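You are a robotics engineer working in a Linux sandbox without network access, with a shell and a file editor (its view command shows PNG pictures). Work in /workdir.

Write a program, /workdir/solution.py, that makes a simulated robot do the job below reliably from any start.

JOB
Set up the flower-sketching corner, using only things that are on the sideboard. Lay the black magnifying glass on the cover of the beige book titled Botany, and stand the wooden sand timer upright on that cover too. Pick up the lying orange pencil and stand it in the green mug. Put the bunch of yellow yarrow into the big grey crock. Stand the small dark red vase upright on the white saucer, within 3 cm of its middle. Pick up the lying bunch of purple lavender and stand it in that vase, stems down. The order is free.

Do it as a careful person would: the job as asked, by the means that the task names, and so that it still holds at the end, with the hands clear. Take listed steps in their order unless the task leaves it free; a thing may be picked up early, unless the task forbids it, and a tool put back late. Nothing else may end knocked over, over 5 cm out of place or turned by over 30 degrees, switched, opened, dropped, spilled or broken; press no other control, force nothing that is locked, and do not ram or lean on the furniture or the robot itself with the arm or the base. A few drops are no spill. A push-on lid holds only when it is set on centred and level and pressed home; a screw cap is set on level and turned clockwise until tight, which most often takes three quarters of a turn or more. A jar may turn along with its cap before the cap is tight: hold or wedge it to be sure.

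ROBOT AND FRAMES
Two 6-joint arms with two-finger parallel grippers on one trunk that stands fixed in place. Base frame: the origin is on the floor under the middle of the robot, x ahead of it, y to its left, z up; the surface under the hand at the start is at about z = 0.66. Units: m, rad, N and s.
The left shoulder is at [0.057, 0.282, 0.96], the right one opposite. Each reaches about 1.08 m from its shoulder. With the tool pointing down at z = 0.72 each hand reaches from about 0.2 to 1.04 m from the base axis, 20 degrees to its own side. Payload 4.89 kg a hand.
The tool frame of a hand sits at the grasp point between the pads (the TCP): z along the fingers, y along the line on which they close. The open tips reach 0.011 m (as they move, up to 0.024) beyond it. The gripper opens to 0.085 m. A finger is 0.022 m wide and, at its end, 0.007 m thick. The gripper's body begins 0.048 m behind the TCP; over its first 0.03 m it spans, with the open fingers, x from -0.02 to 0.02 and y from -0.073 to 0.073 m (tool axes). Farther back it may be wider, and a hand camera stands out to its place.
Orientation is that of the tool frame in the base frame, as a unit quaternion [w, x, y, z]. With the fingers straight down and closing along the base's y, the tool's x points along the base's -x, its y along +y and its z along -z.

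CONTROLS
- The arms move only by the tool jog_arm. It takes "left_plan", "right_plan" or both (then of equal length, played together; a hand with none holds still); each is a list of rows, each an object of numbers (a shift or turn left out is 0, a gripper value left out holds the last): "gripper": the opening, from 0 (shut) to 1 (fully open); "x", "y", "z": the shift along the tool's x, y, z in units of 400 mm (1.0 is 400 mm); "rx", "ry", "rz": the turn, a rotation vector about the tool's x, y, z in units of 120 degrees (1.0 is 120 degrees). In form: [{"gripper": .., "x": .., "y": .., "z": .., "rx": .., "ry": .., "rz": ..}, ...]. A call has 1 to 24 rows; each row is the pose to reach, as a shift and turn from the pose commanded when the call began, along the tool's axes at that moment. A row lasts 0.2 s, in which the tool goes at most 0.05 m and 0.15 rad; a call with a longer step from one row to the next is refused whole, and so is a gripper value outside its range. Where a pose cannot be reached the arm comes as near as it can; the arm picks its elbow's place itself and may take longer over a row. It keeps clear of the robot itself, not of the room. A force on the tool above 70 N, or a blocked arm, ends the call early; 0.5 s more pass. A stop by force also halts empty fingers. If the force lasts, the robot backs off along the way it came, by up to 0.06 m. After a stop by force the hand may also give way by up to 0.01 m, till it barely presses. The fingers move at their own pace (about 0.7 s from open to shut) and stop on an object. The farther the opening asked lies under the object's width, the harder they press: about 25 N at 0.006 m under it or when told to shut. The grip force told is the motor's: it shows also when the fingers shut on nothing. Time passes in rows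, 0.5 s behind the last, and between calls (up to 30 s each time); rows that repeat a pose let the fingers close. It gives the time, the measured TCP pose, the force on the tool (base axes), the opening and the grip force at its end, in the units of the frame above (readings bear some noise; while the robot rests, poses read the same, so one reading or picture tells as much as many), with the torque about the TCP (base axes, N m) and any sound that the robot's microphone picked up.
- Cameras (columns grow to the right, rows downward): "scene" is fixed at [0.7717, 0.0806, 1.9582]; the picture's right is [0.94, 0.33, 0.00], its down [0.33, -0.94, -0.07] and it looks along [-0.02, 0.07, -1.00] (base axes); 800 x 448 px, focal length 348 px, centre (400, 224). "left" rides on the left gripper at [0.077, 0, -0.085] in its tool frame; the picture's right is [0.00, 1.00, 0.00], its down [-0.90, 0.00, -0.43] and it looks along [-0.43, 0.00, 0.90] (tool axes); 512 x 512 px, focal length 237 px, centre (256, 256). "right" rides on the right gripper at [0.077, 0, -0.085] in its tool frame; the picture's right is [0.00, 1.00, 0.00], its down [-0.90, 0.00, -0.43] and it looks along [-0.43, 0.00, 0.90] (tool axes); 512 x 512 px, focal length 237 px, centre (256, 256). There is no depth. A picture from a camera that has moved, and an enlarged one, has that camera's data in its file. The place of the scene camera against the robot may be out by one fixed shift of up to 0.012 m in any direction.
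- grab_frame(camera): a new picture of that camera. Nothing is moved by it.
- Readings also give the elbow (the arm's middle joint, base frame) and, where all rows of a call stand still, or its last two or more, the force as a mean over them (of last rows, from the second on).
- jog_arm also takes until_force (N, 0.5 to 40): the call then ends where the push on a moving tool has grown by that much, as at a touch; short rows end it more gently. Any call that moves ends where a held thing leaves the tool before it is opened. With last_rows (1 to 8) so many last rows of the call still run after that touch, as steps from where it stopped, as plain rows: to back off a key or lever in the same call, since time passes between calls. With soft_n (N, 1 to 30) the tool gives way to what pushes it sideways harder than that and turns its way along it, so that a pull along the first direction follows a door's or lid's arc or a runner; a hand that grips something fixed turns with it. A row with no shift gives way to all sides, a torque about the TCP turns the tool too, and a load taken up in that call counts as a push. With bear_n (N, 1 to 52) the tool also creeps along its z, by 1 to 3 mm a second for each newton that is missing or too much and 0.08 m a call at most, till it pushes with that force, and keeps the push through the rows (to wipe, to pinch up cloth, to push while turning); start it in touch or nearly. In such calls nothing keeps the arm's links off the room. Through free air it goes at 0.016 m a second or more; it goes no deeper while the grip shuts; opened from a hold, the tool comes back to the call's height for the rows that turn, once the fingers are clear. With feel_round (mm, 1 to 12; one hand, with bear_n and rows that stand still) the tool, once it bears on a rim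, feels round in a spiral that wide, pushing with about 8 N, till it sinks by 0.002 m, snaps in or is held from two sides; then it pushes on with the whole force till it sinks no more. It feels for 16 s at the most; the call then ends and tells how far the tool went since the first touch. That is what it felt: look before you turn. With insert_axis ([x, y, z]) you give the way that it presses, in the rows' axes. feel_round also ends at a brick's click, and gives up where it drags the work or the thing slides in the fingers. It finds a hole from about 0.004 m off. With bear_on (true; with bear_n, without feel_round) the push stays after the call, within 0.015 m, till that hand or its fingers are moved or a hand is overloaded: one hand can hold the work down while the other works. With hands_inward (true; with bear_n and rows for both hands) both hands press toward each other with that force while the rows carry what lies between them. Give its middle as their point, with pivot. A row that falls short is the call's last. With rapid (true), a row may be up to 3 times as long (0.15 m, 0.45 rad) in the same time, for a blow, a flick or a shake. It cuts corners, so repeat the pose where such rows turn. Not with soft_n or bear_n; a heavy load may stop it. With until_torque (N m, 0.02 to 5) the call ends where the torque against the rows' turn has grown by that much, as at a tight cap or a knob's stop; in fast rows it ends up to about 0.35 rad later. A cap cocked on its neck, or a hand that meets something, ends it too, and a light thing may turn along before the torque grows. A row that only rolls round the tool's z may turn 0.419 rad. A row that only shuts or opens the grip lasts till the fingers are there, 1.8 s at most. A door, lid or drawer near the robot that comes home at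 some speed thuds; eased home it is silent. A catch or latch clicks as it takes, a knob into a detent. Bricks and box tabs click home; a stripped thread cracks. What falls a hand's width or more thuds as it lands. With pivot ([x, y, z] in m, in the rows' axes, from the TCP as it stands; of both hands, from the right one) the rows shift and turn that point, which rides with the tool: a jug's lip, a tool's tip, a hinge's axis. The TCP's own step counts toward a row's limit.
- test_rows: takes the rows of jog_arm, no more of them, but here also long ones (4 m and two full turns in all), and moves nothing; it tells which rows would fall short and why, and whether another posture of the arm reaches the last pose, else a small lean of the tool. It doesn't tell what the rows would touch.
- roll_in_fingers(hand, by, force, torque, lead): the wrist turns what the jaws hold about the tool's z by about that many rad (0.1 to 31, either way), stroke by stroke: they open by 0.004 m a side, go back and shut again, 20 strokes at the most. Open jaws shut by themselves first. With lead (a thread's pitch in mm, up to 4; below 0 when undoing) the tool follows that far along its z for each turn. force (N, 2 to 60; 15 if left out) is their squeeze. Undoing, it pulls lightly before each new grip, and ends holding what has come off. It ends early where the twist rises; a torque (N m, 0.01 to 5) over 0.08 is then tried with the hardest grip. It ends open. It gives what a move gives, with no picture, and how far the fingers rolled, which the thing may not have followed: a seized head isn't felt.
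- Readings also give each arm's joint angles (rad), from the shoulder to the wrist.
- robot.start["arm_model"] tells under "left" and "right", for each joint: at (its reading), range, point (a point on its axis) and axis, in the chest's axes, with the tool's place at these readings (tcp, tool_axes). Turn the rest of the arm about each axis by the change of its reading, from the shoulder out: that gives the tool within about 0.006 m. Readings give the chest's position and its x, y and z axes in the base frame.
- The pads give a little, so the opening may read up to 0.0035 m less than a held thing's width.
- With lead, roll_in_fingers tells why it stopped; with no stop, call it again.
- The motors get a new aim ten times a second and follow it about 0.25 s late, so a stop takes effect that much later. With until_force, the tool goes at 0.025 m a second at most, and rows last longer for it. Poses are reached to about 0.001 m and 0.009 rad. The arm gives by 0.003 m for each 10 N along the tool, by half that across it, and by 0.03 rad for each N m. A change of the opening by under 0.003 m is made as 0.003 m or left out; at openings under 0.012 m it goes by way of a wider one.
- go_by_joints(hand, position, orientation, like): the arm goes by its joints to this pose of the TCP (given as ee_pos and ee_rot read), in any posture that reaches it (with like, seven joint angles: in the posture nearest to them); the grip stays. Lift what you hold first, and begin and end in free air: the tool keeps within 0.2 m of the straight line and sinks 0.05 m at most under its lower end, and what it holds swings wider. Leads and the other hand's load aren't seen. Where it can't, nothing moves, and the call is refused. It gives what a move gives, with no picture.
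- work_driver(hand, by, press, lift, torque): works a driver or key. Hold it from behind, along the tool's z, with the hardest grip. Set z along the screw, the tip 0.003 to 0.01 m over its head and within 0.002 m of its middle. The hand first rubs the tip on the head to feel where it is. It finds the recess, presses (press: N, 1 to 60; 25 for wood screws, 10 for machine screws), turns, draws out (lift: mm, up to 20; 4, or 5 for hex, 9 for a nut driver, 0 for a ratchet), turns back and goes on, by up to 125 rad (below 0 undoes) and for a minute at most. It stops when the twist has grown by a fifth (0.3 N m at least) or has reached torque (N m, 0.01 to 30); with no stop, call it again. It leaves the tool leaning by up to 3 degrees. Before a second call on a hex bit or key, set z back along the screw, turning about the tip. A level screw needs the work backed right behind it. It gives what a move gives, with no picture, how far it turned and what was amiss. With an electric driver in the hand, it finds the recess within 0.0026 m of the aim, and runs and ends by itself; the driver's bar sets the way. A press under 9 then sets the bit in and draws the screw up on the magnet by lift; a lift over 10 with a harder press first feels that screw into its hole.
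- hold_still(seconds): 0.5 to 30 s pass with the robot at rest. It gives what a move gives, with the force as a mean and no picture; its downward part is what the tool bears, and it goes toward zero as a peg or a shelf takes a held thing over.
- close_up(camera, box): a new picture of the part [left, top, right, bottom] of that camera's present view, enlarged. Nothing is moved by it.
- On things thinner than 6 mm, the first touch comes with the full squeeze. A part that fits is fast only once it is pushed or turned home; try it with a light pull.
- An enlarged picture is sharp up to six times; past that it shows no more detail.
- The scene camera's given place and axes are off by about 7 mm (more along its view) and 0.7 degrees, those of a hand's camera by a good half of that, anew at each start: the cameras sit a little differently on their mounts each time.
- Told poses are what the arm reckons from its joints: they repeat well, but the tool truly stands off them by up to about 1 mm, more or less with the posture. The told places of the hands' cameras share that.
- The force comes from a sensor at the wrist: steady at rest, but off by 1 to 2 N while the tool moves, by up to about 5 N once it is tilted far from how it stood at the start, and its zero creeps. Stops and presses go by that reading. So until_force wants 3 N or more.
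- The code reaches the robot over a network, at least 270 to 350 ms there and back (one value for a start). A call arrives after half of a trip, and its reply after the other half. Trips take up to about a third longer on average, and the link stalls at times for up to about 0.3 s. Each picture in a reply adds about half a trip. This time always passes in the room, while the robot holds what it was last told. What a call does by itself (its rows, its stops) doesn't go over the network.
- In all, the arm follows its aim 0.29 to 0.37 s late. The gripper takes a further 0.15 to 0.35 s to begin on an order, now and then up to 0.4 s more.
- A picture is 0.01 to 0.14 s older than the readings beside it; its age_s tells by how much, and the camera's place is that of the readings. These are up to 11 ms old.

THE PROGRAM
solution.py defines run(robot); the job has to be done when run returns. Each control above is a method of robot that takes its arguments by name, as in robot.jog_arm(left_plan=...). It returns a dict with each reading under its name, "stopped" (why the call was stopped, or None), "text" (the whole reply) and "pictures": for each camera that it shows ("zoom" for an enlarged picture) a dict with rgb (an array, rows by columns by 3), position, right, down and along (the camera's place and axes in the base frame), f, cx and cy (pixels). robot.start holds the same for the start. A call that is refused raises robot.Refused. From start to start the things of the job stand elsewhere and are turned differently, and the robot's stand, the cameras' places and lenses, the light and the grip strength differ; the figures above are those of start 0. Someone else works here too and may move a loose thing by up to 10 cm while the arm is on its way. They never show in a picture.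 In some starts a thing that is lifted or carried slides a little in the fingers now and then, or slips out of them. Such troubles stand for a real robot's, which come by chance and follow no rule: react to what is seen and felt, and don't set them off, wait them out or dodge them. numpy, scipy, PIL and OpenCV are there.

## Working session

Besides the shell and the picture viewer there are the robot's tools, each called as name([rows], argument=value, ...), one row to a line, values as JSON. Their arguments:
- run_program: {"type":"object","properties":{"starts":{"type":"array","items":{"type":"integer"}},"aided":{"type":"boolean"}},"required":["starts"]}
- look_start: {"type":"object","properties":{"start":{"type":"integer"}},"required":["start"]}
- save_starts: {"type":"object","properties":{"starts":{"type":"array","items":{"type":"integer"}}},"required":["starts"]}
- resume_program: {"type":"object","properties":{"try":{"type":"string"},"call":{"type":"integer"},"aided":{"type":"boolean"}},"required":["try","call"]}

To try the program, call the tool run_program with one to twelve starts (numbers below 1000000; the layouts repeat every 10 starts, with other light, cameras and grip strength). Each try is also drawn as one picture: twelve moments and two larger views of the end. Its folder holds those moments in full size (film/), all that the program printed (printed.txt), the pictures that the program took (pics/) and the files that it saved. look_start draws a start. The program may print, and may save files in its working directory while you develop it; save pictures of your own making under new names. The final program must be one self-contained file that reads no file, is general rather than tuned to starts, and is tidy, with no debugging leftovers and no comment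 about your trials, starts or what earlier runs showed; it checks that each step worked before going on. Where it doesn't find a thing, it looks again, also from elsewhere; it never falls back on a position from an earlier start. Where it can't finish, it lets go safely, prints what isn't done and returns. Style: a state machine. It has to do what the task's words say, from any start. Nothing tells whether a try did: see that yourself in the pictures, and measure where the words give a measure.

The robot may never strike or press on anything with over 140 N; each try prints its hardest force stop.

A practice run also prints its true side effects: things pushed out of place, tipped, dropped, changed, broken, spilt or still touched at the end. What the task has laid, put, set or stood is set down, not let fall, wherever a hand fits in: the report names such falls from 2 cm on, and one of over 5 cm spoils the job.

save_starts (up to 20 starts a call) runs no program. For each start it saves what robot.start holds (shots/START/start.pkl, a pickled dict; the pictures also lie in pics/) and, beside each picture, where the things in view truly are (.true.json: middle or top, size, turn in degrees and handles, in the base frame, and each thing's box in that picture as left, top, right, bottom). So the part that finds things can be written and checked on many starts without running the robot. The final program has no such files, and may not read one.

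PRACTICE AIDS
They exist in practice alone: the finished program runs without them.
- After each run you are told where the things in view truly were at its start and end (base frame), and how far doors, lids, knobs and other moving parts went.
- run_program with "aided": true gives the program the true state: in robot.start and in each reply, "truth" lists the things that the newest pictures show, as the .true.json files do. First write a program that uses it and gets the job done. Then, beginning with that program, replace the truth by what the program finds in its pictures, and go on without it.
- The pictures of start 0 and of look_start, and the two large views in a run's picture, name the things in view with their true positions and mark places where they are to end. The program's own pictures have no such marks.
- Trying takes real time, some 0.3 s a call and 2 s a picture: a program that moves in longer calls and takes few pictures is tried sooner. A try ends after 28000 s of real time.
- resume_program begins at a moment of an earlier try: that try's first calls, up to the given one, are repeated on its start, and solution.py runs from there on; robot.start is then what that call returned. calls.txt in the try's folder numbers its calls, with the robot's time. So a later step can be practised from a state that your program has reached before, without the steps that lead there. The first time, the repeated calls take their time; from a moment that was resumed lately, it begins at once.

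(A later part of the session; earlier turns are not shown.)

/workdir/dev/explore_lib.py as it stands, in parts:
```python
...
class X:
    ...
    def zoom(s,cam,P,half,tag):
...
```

run_program(starts=[240,250,251,252,253,254,255,256,258])

```text
start 240: the program ran to its end; ended at 441 s after 212 calls; force stops 0; side effects: none; picture: runs/092_start240/film.png
truly, at the start (base frame, m): magnifying glass middle [0.772, 0.004, 0.664], turned 54.0 degrees; botany book middle [0.773, -0.237, 0.696], turned -36.0 degrees; sand timer middle [0.727, 0.198, 0.7], turned 89.0 degrees; pencil middle [0.276, 0.162, 0.664], turned 45.0 degrees; yarrow bunch middle [0.435, 0.211, 0.678], turned -49.0 degrees; stoneware crock middle [0.969, -0.066, 0.779], turned 126.0 degrees; glazed vase middle [0.616, 0.067, 0.715], turned 80.0 degrees; saucer middle [0.489, -0.094, 0.669], turned -133.0 degrees; lavender bunch middle [0.525, 0.402, 0.671], turned 161.0 degrees; red vase top [0.616, 0.067, 0.665], turned 80.0 degrees
truly, at the end (base frame, m): magnifying glass middle [0.793, -0.207, 0.704], turned -30.0 degrees; botany book middle [0.773, -0.237, 0.696], turned -36.0 degrees; sand timer middle [0.755, -0.265, 0.74], turned 59.0 degrees; pencil middle [0.362, 0.589, 0.739], turned -157.0 degrees; mug top [0.371, 0.572, 0.667], turned -111.0 degrees; yarrow bunch middle [1.001, -0.072, 0.775], turned -47.0 degrees; stoneware crock middle [0.969, -0.066, 0.779], turned 126.0 degrees; glazed vase middle [0.49, -0.093, 0.72], turned 65.0 degrees; saucer middle [0.489, -0.094, 0.669], turned -133.0 degrees; lavender bunch middle [0.488, -0.089, 0.78], turned -136.0 degrees; red vase top [0.49, -0.093, 0.67], turned 65.0 degrees
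truly, parts that move: right sideboard door turns from 0 (shut) to 100 (open) degrees: 0 at the start, 0 to 0 on the way, 0 at the end; middle sideboard door turns from 0 (shut) to 100 (open) degrees: 0 at the start, 0 to 0 on the way, 0 at the end

start 250: the program ran to its end; ended at 448 s after 214 calls; force stops 0; side effects: none; picture: runs/092_start250/film.png
truly, at the start (base frame, m): magnifying glass middle [0.772, 0.004, 0.664], turned 54.0 degrees; botany book middle [0.773, -0.237, 0.696], turned -36.0 degrees; sand timer middle [0.727, 0.198, 0.7], turned 89.0 degrees; pencil middle [0.276, 0.162, 0.664], turned 45.0 degrees; mug top [0.371, 0.572, 0.667], turned -111.0 degrees; yarrow bunch middle [0.435, 0.211, 0.678], turned -49.0 degrees; stoneware crock middle [0.969, -0.066, 0.779], turned 126.0 degrees; glazed vase middle [0.616, 0.067, 0.715], turned 80.0 degrees; saucer middle [0.489, -0.094, 0.669], turned -133.0 degrees; lavender bunch middle [0.525, 0.402, 0.671], turned 161.0 degrees
truly, at the end (base frame, m): magnifying glass middle [0.794, -0.21, 0.704], turned -30.0 degrees; botany book middle [0.773, -0.237, 0.696], turned -36.0 degrees; sand timer middle [0.755, -0.266, 0.74], turned 60.0 degrees; pencil middle [0.36, 0.586, 0.739], turned 140.0 degrees; mug top [0.371, 0.572, 0.667], turned -111.0 degrees; yarrow bunch middle [0.969, -0.08, 0.757], turned 3.0 degrees; stoneware crock middle [0.969, -0.066, 0.779], turned 126.0 degrees; glazed vase middle [0.488, -0.095, 0.72], turned 65.0 degrees; saucer middle [0.489, -0.094, 0.669], turned -133.0 degrees; lavender bunch middle [0.486, -0.091, 0.78], turned -131.0 degrees; red vase top [0.488, -0.095, 0.67], turned 65.0 degrees
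truly, parts that move: right sideboard door turns from 0 (shut) to 100 (open) degrees: 0 at the start, 0 to 0 on the way, 0 at the end; middle sideboard door turns from 0 (shut) to 100 (open) degrees: 0 at the start, 0 to 0 on the way, 0 at the end

start 251: the program ran to its end; ended at 564 s after 278 calls; force stops 0; side effects: none; picture: runs/092_start251/film.png
truly, at the start (base frame, m): magnifying glass middle [0.595, -0.245, 0.664], turned 53.0 degrees; botany book middle [0.773, -0.308, 0.696], turned -36.0 degrees; sand timer middle [0.749, 0.071, 0.7], turned 141.0 degrees; pencil middle [0.276, 0.091, 0.664], turned 45.0 degrees; mug top [0.484, 0.394, 0.667], turned -175.0 degrees; yarrow bunch middle [0.435, 0.14, 0.678], turned -49.0 degrees; stoneware crock middle [0.902, -0.113, 0.779], turned -45.0 degrees; glazed vase middle [0.791, 0.004, 0.715], turned -107.0 degrees; saucer middle [0.504, -0.127, 0.669], turned 92.0 degrees; lavender bunch middle [0.6, 0.255, 0.671], turned 138.0 degrees
truly, at the end (base frame, m): magnifying glass middle [0.753, -0.337, 0.704], turned -30.0 degrees; botany book middle [0.773, -0.308, 0.696], turned -36.0 degrees; sand timer middle [0.795, -0.28, 0.74], turned 130.0 degrees; pencil middle [0.494, 0.41, 0.739], turned 158.0 degrees; yarrow bunch middle [0.928, -0.116, 0.76], turned -100.0 degrees; stoneware crock middle [0.902, -0.113, 0.779], turned -45.0 degrees; glazed vase middle [0.505, -0.126, 0.72], turned -115.0 degrees; saucer middle [0.504, -0.127, 0.669], turned 93.0 degrees; lavender bunch middle [0.502, -0.123, 0.783], turned -134.0 degrees; red vase top [0.505, -0.126, 0.67], turned -115.0 degrees
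truly, parts that move: right sideboard door turns from 0 (shut) to 100 (open) degrees: 0 at the start, 0 to 0 on the way, 0 at the end; middle sideboard door turns from 0 (shut) to 100 (open) degrees: 0 at the start, 0 to 0 on the way, 0 at the end
grasp: stopped in row 4 (right hand): the held thing left the tool; the commanded pose is now the measured one
grasp: stopped in row 4 (right hand): the held thing left the tool; the commanded pose is now the measured one
set_down: the thing has left the fingers

start 252: the program ran to its end; ended at 457 s after 215 calls; force stops 0; side effects: none; picture: runs/092_start252/film.png
truly, at the start (base frame, m): magnifying glass middle [0.609, -0.114, 0.664], turned 29.0 degrees; botany book middle [0.809, -0.272, 0.696], turned -36.0 degrees; sand timer middle [0.742, 0.152, 0.7], turned -59.0 degrees; pencil middle [0.312, 0.127, 0.664], turned 45.0 degrees; mug top [0.604, 0.356, 0.667], turned 152.0 degrees; yarrow bunch middle [0.471, 0.176, 0.678], turned -49.0 degrees; stoneware crock middle [0.989, -0.078, 0.779], turned 47.0 degrees; glazed vase middle [0.7, 0.021, 0.715], turned 92.0 degrees; saucer middle [0.545, -0.01, 0.669], turned -45.0 degrees; lavender bunch middle [0.582, 0.224, 0.671], turned -45.0 degrees
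truly, at the end (base frame, m): magnifying glass middle [0.788, -0.3, 0.704], turned -30.0 degrees; botany book middle [0.809, -0.272, 0.696], turned -36.0 degrees; sand timer middle [0.831, -0.246, 0.74], turned -89.0 degrees; pencil middle [0.623, 0.361, 0.739], turned -176.0 degrees; yarrow bunch middle [0.984, -0.073, 0.746], turned 133.0 degrees; stoneware crock middle [0.989, -0.078, 0.779], turned 47.0 degrees; glazed vase middle [0.543, -0.01, 0.72], turned 92.0 degrees; saucer middle [0.545, -0.01, 0.669], turned -45.0 degrees; lavender bunch middle [0.539, -0.005, 0.782], turned 0.0 degrees; red vase top [0.543, -0.01, 0.67], turned 92.0 degrees
truly, parts that move: middle sideboard door turns from 0 (shut) to 100 (open) degrees: 0 at the start, 0 to 0 on the way, 0 at the end

start 253: the program ran to its end; ended at 411 s after 198 calls; force stops 0; side effects: none; picture: runs/092_start253/film.png
truly, at the start (base frame, m): magnifying glass middle [0.676, -0.169, 0.664], turned -132.0 degrees; botany book middle [0.809, -0.343, 0.696], turned -36.0 degrees; sand timer middle [0.652, -0.033, 0.7], turned -114.0 degrees; pencil middle [0.312, 0.056, 0.664], turned 45.0 degrees; mug top [0.452, 0.363, 0.667], turned 151.0 degrees; yarrow bunch middle [0.471, 0.105, 0.678], turned -49.0 degrees; stoneware crock middle [0.938, -0.148, 0.779], turned -45.0 degrees; glazed vase middle [0.779, 0.105, 0.715], turned 58.0 degrees; saucer middle [0.503, -0.156, 0.669], turned -63.0 degrees; lavender bunch middle [0.624, 0.198, 0.671], turned 127.0 degrees; red vase top [0.779, 0.105, 0.665], turned 58.0 degrees
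truly, at the end (base frame, m): magnifying glass middle [0.788, -0.371, 0.704], turned 150.0 degrees; botany book middle [0.809, -0.343, 0.696], turned -36.0 degrees; sand timer middle [0.83, -0.315, 0.74], turned -129.0 degrees; pencil middle [0.438, 0.379, 0.742], turned -34.0 degrees; mug top [0.452, 0.363, 0.667], turned 151.0 degrees; yarrow bunch middle [0.935, -0.153, 0.756], turned -1.0 degrees; stoneware crock middle [0.938, -0.148, 0.779], turned -45.0 degrees; glazed vase middle [0.501, -0.154, 0.72], turned 44.0 degrees; saucer middle [0.503, -0.156, 0.669], turned -63.0 degrees; lavender bunch middle [0.503, -0.16, 0.78], turned 157.0 degrees; red vase top [0.501, -0.154, 0.67], turned 44.0 degrees
truly, parts that move: right sideboard door turns from 0 (shut) to 100 (open) degrees: 0 at the start, 0 to 0 on the way, 0 at the end; middle sideboard door turns from 0 (shut) to 100 (open) degrees: 0 at the start, 0 to 0 on the way, 0 at the end

start 254: the program ran to its end; ended at 421 s after 212 calls; force stops 0; side effects: none; picture: runs/092_start254/film.png
truly, at the start (base frame, m): magnifying glass middle [0.525, -0.178, 0.664], turned 170.0 degrees; botany book middle [0.738, -0.272, 0.696], turned -36.0 degrees; sand timer middle [0.791, 0.07, 0.7], turned 2.0 degrees; pencil middle [0.241, 0.127, 0.664], turned 45.0 degrees; mug top [0.476, 0.414, 0.667], turned -138.0 degrees; yarrow bunch middle [0.4, 0.176, 0.678], turned -49.0 degrees; stoneware crock middle [0.867, -0.077, 0.779], turned -45.0 degrees; glazed vase middle [0.636, 0.108, 0.715], turned 106.0 degrees; saucer middle [0.541, 0.005, 0.669], turned -64.0 degrees; lavender bunch middle [0.518, 0.228, 0.671], turned -52.0 degrees; red vase top [0.636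, 0.108, 0.665], turned 106.0 degrees
truly, at the end (base frame, m): magnifying glass middle [0.718, -0.302, 0.704], turned 150.0 degrees; botany book middle [0.738, -0.272, 0.696], turned -36.0 degrees; sand timer middle [0.76, -0.245, 0.74], turned -28.0 degrees; pencil middle [0.489, 0.425, 0.74], turned 153.0 degrees; mug top [0.476, 0.414, 0.667], turned -138.0 degrees; yarrow bunch middle [0.899, -0.078, 0.775], turned -35.0 degrees; stoneware crock middle [0.867, -0.077, 0.779], turned -45.0 degrees; glazed vase middle [0.541, 0.007, 0.72], turned 106.0 degrees; saucer middle [0.541, 0.005, 0.669], turned -64.0 degrees; lavender bunch middle [0.536, 0.012, 0.782], turned -172.0 degrees; red vase top [0.541, 0.007, 0.67], turned 106.0 degrees

start 255: the program ran to its end; ended at 460 s after 224 calls; force stops 0; side effects: none; picture: runs/092_start255/film.png
truly, at the start (base frame, m): magnifying glass middle [0.42, -0.177, 0.664], turned -146.0 degrees; botany book middle [0.479, -0.415, 0.696], turned -81.0 degrees; sand timer middle [0.699, -0.134, 0.7], turned -176.0 degrees; pencil middle [0.41, 0.219, 0.664], turned 0.0 degrees; yarrow bunch middle [0.557, 0.141, 0.678], turned -94.0 degrees; stoneware crock middle [0.708, -0.368, 0.779], turned -90.0 degrees; glazed vase middle [0.597, -0.21, 0.715], turned 13.0 degrees; saucer middle [0.575, -0.063, 0.669], turned 164.0 degrees; lavender bunch middle [0.764, 0.052, 0.671], turned 115.0 degrees; red vase top [0.597, -0.21, 0.665], turned 13.0 degrees
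truly, at the end (base frame, m): magnifying glass middle [0.512, -0.408, 0.704], turned 105.0 degrees; botany book middle [0.479, -0.415, 0.696], turned -81.0 degrees; sand timer middle [0.445, -0.42, 0.74], turned 155.0 degrees; pencil middle [0.786, 0.444, 0.738], turned 62.0 degrees; mug top [0.768, 0.438, 0.667], turned 170.0 degrees; yarrow bunch middle [0.689, -0.383, 0.76], turned 124.0 degrees; stoneware crock middle [0.708, -0.368, 0.779], turned -90.0 degrees; glazed vase middle [0.575, -0.062, 0.72], turned 29.0 degrees; saucer middle [0.575, -0.063, 0.669], turned 164.0 degrees; lavender bunch middle [0.572, -0.056, 0.779], turned -25.0 degrees; red vase top [0.575, -0.062, 0.67], turned 29.0 degrees
truly, parts that move: middle sideboard door turns from 0 (shut) to 100 (open) degrees: 0 at the start, 0 to 0 on the way, 0 at the end

start 256: the program ran to its end; ended at 426 s after 202 calls; force stops 0; side effects: none; picture: runs/092_start256/film.png
truly, at the start (base frame, m): magnifying glass middle [0.467, -0.169, 0.664], turned 126.0 degrees; botany book middle [0.738, -0.272, 0.696], turned -36.0 degrees; sand timer middle [0.679, 0.205, 0.7], turned 46.0 degrees; pencil middle [0.241, 0.127, 0.664], turned 45.0 degrees; mug top [0.36, 0.435, 0.667], turned 14.0 degrees; yarrow bunch middle [0.4, 0.176, 0.678], turned -49.0 degrees; stoneware crock middle [0.867, -0.077, 0.779], turned -45.0 degrees; glazed vase middle [0.733, 0.034, 0.715], turned -32.0 degrees; saucer middle [0.525, -0.051, 0.669], turned -141.0 degrees; lavender bunch middle [0.535, 0.199, 0.671], turned 139.0 degrees
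truly, at the end (base frame, m): magnifying glass middle [0.718, -0.303, 0.704], turned 135.0 degrees; botany book middle [0.738, -0.272, 0.696], turned -36.0 degrees; sand timer middle [0.763, -0.247, 0.74], turned 17.0 degrees; pencil middle [0.35, 0.452, 0.739], turned 136.0 degrees; mug top [0.36, 0.435, 0.667], turned 14.0 degrees; yarrow bunch middle [0.894, -0.068, 0.773], turned -46.0 degrees; stoneware crock middle [0.867, -0.077, 0.779], turned -45.0 degrees; glazed vase middle [0.525, -0.05, 0.72], turned -33.0 degrees; saucer middle [0.525, -0.051, 0.669], turned -141.0 degrees; lavender bunch middle [0.528, -0.057, 0.781], turned -152.0 degrees; red vase top [0.525, -0.05, 0.67], turned -33.0 degrees
truly, parts that move: right sideboard door turns from 0 (shut) to 100 (open) degrees: 0 at the start, 0 to 0 on the way, 0 at the end; middle sideboard door turns from 0 (shut) to 100 (open) degrees: 0 at the start, 0 to 0 on the way, 0 at the end

start 258: the program ran to its end; ended at 769 s after 369 calls; force stops 0; side effects: cut lavender was dragged, not carried; picture: runs/092_start258/film.png
truly, at the start (base frame, m): magnifying glass middle [0.691, -0.126, 0.664], turned 154.0 degrees; botany book middle [0.809, -0.272, 0.696], turned -36.0 degrees; sand timer middle [0.879, 0.053, 0.7], turned 141.0 degrees; pencil middle [0.312, 0.127, 0.664], turned 45.0 degrees; mug top [0.443, 0.47, 0.667], turned 152.0 degrees; yarrow bunch middle [0.471, 0.176, 0.678], turned -49.0 degrees; stoneware crock middle [0.938, -0.077, 0.779], turned -45.0 degrees; glazed vase middle [0.788, 0.003, 0.715], turned 177.0 degrees; saucer middle [0.561, -0.022, 0.669], turned 129.0 degrees; lavender bunch middle [0.702, 0.225, 0.671], turned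 -25.0 degrees; red vase top [0.788, 0.003, 0.665], turned 177.0 degrees
truly, at the end (base frame, m): magnifying glass middle [0.79, -0.302, 0.704], turned 150.0 degrees; botany book middle [0.809, -0.272, 0.696], turned -36.0 degrees; sand timer middle [0.832, -0.245, 0.74], turned 125.0 degrees; pencil middle [0.451, 0.49, 0.742], turned 33.0 degrees; yarrow bunch middle [0.951, -0.083, 0.758], turned 72.0 degrees; stoneware crock middle [0.938, -0.077, 0.779], turned -45.0 degrees; glazed vase middle [0.561, -0.021, 0.72], turned 162.0 degrees; saucer middle [0.561, -0.022, 0.669], turned 129.0 degrees; lavender bunch middle [0.678, 0.167, 0.671], turned -14.0 degrees; red vase top [0.561, -0.021, 0.67], turned 162.0 degrees
grasp: the yarrow has been moved
grasp: stopped in row 4 (right hand): the held thing left the tool; the commanded pose is now the measured one
grasp: stopped in row 4 (right hand): the held thing left the tool; the commanded pose is now the measured one
grasp: stopped in row 4 (right hand): the held thing left the tool; the commanded pose is now the measured one
grasp: stopped in row 4 (right hand): the held thing left the tool; the commanded pose is now the measured one
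grasp: stopped in row 4 (right hand): the held thing left the tool; the commanded pose is now the measured one
grasp: stopped in row 4 (right hand): the held thing left the tool; the commanded pose is now the measured one
Not done: the lavender stands in the vase
```

```bash
cd /workdir; cmp solution.py /tmp/final_092.py && echo same; python - <<'E'
import glob,cv2,numpy as np
rows=[]
for s in [240,250,251,252,253,254,255,256,258]:
    d=f'runs/092_start{s}'
    z=sorted(glob.glob(d+'/pics/*zoom.png'))[-3:]
    f=sorted(glob.glob(d+'/film/*.png'))[-1]
    ims=[cv2.resize(cv2.imread(f),(357,200))]+[cv2.resize(cv2.imread(p),(200,200)) for p in z]
    r=np.hstack(ims); cv2.putText(r,str(s),(5,25),0,0.8,(0,255,255),2); rows.append(r)
rows.append(0*rows[0])
cv2.imwrite('/tmp/m092.png',np.hstack([np.vstack(rows[:5]),np.vstack(rows[5:])]))
E
```

```text
same
```

View /tmp/m092.png

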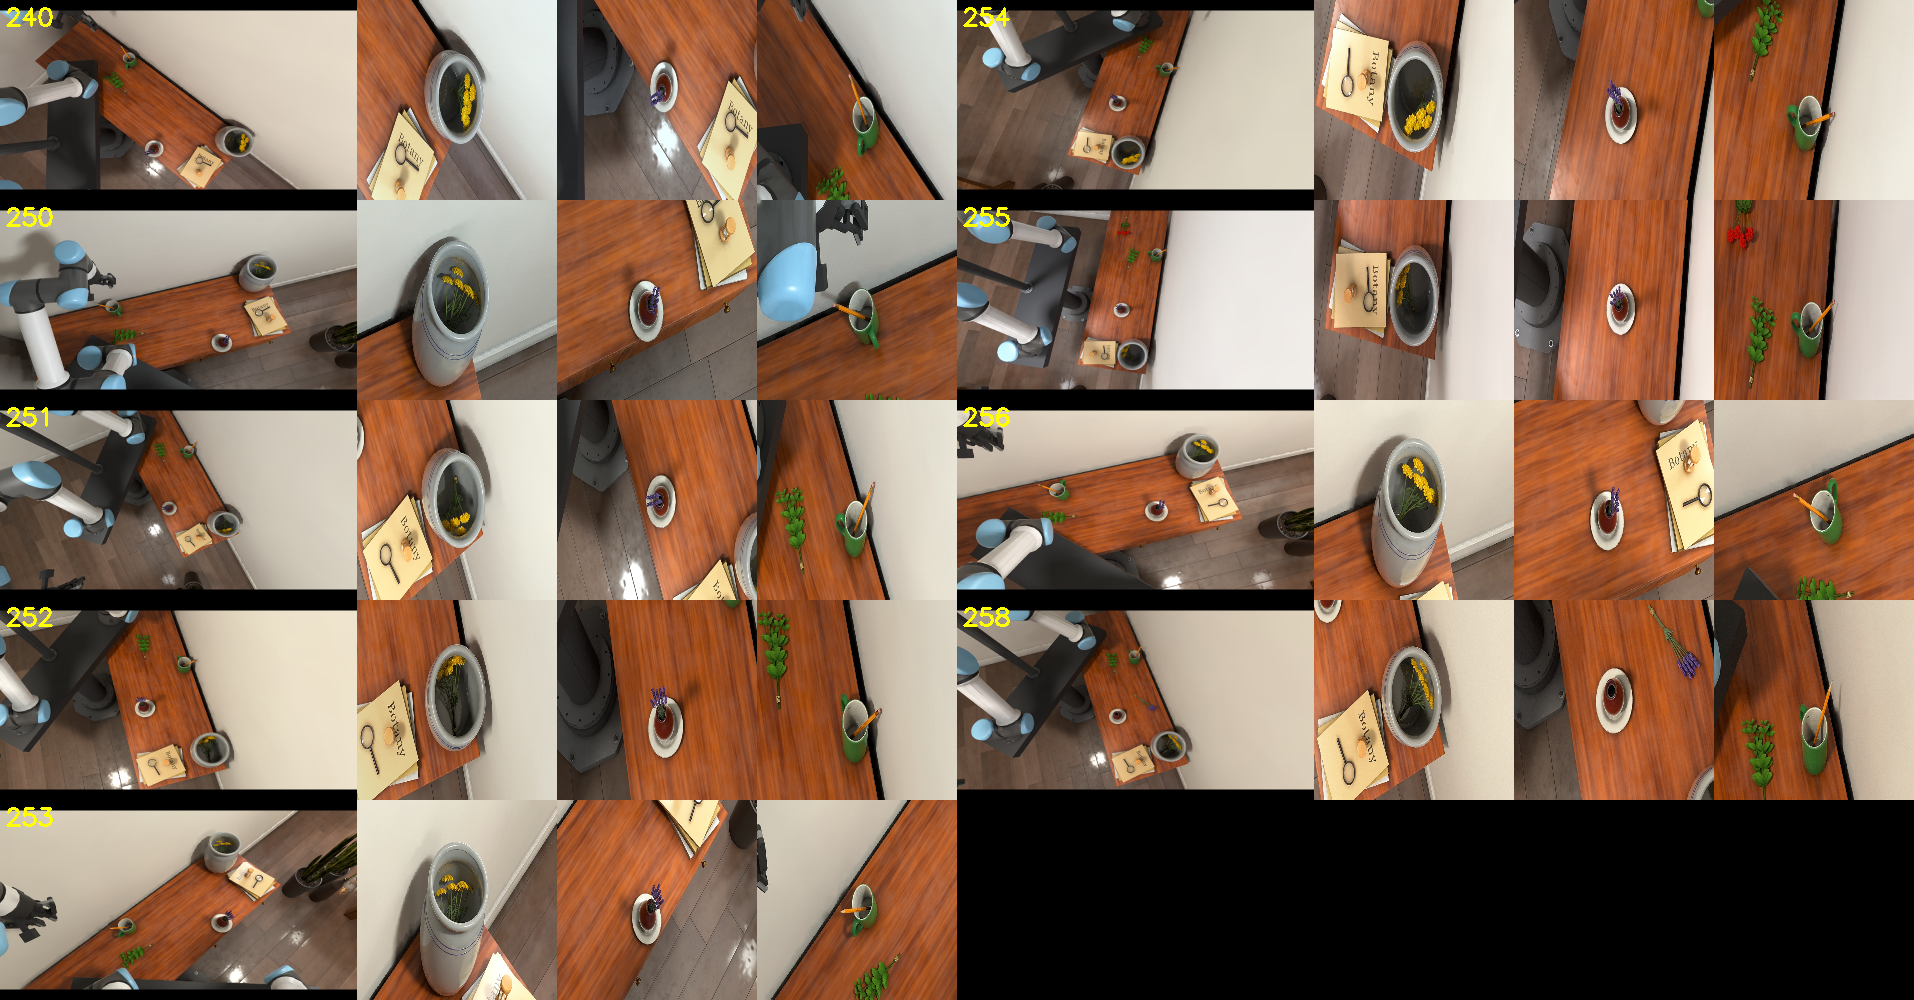

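View /workdir/runs/092_start258/film.png

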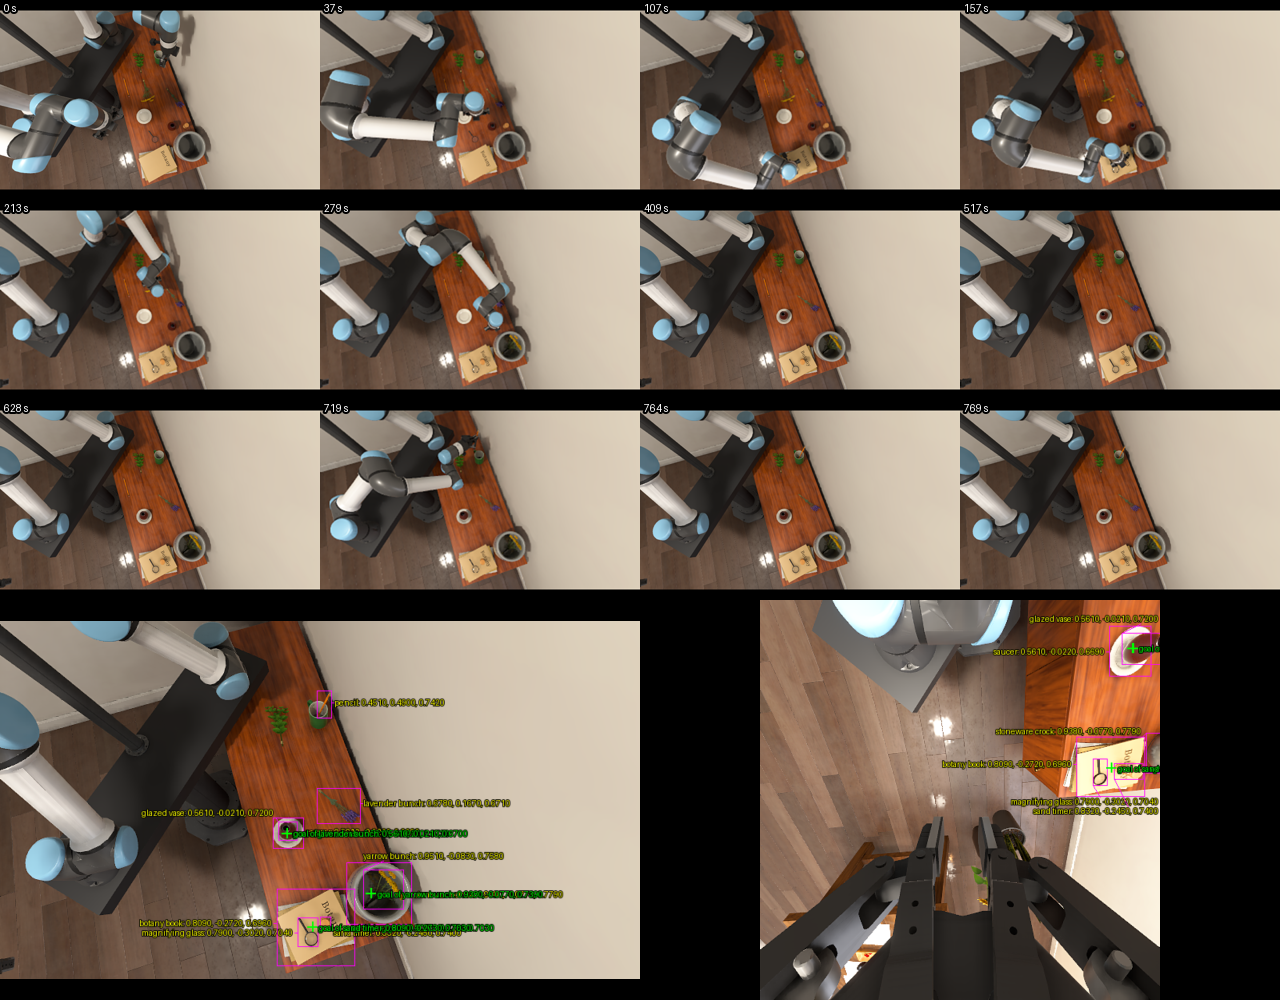

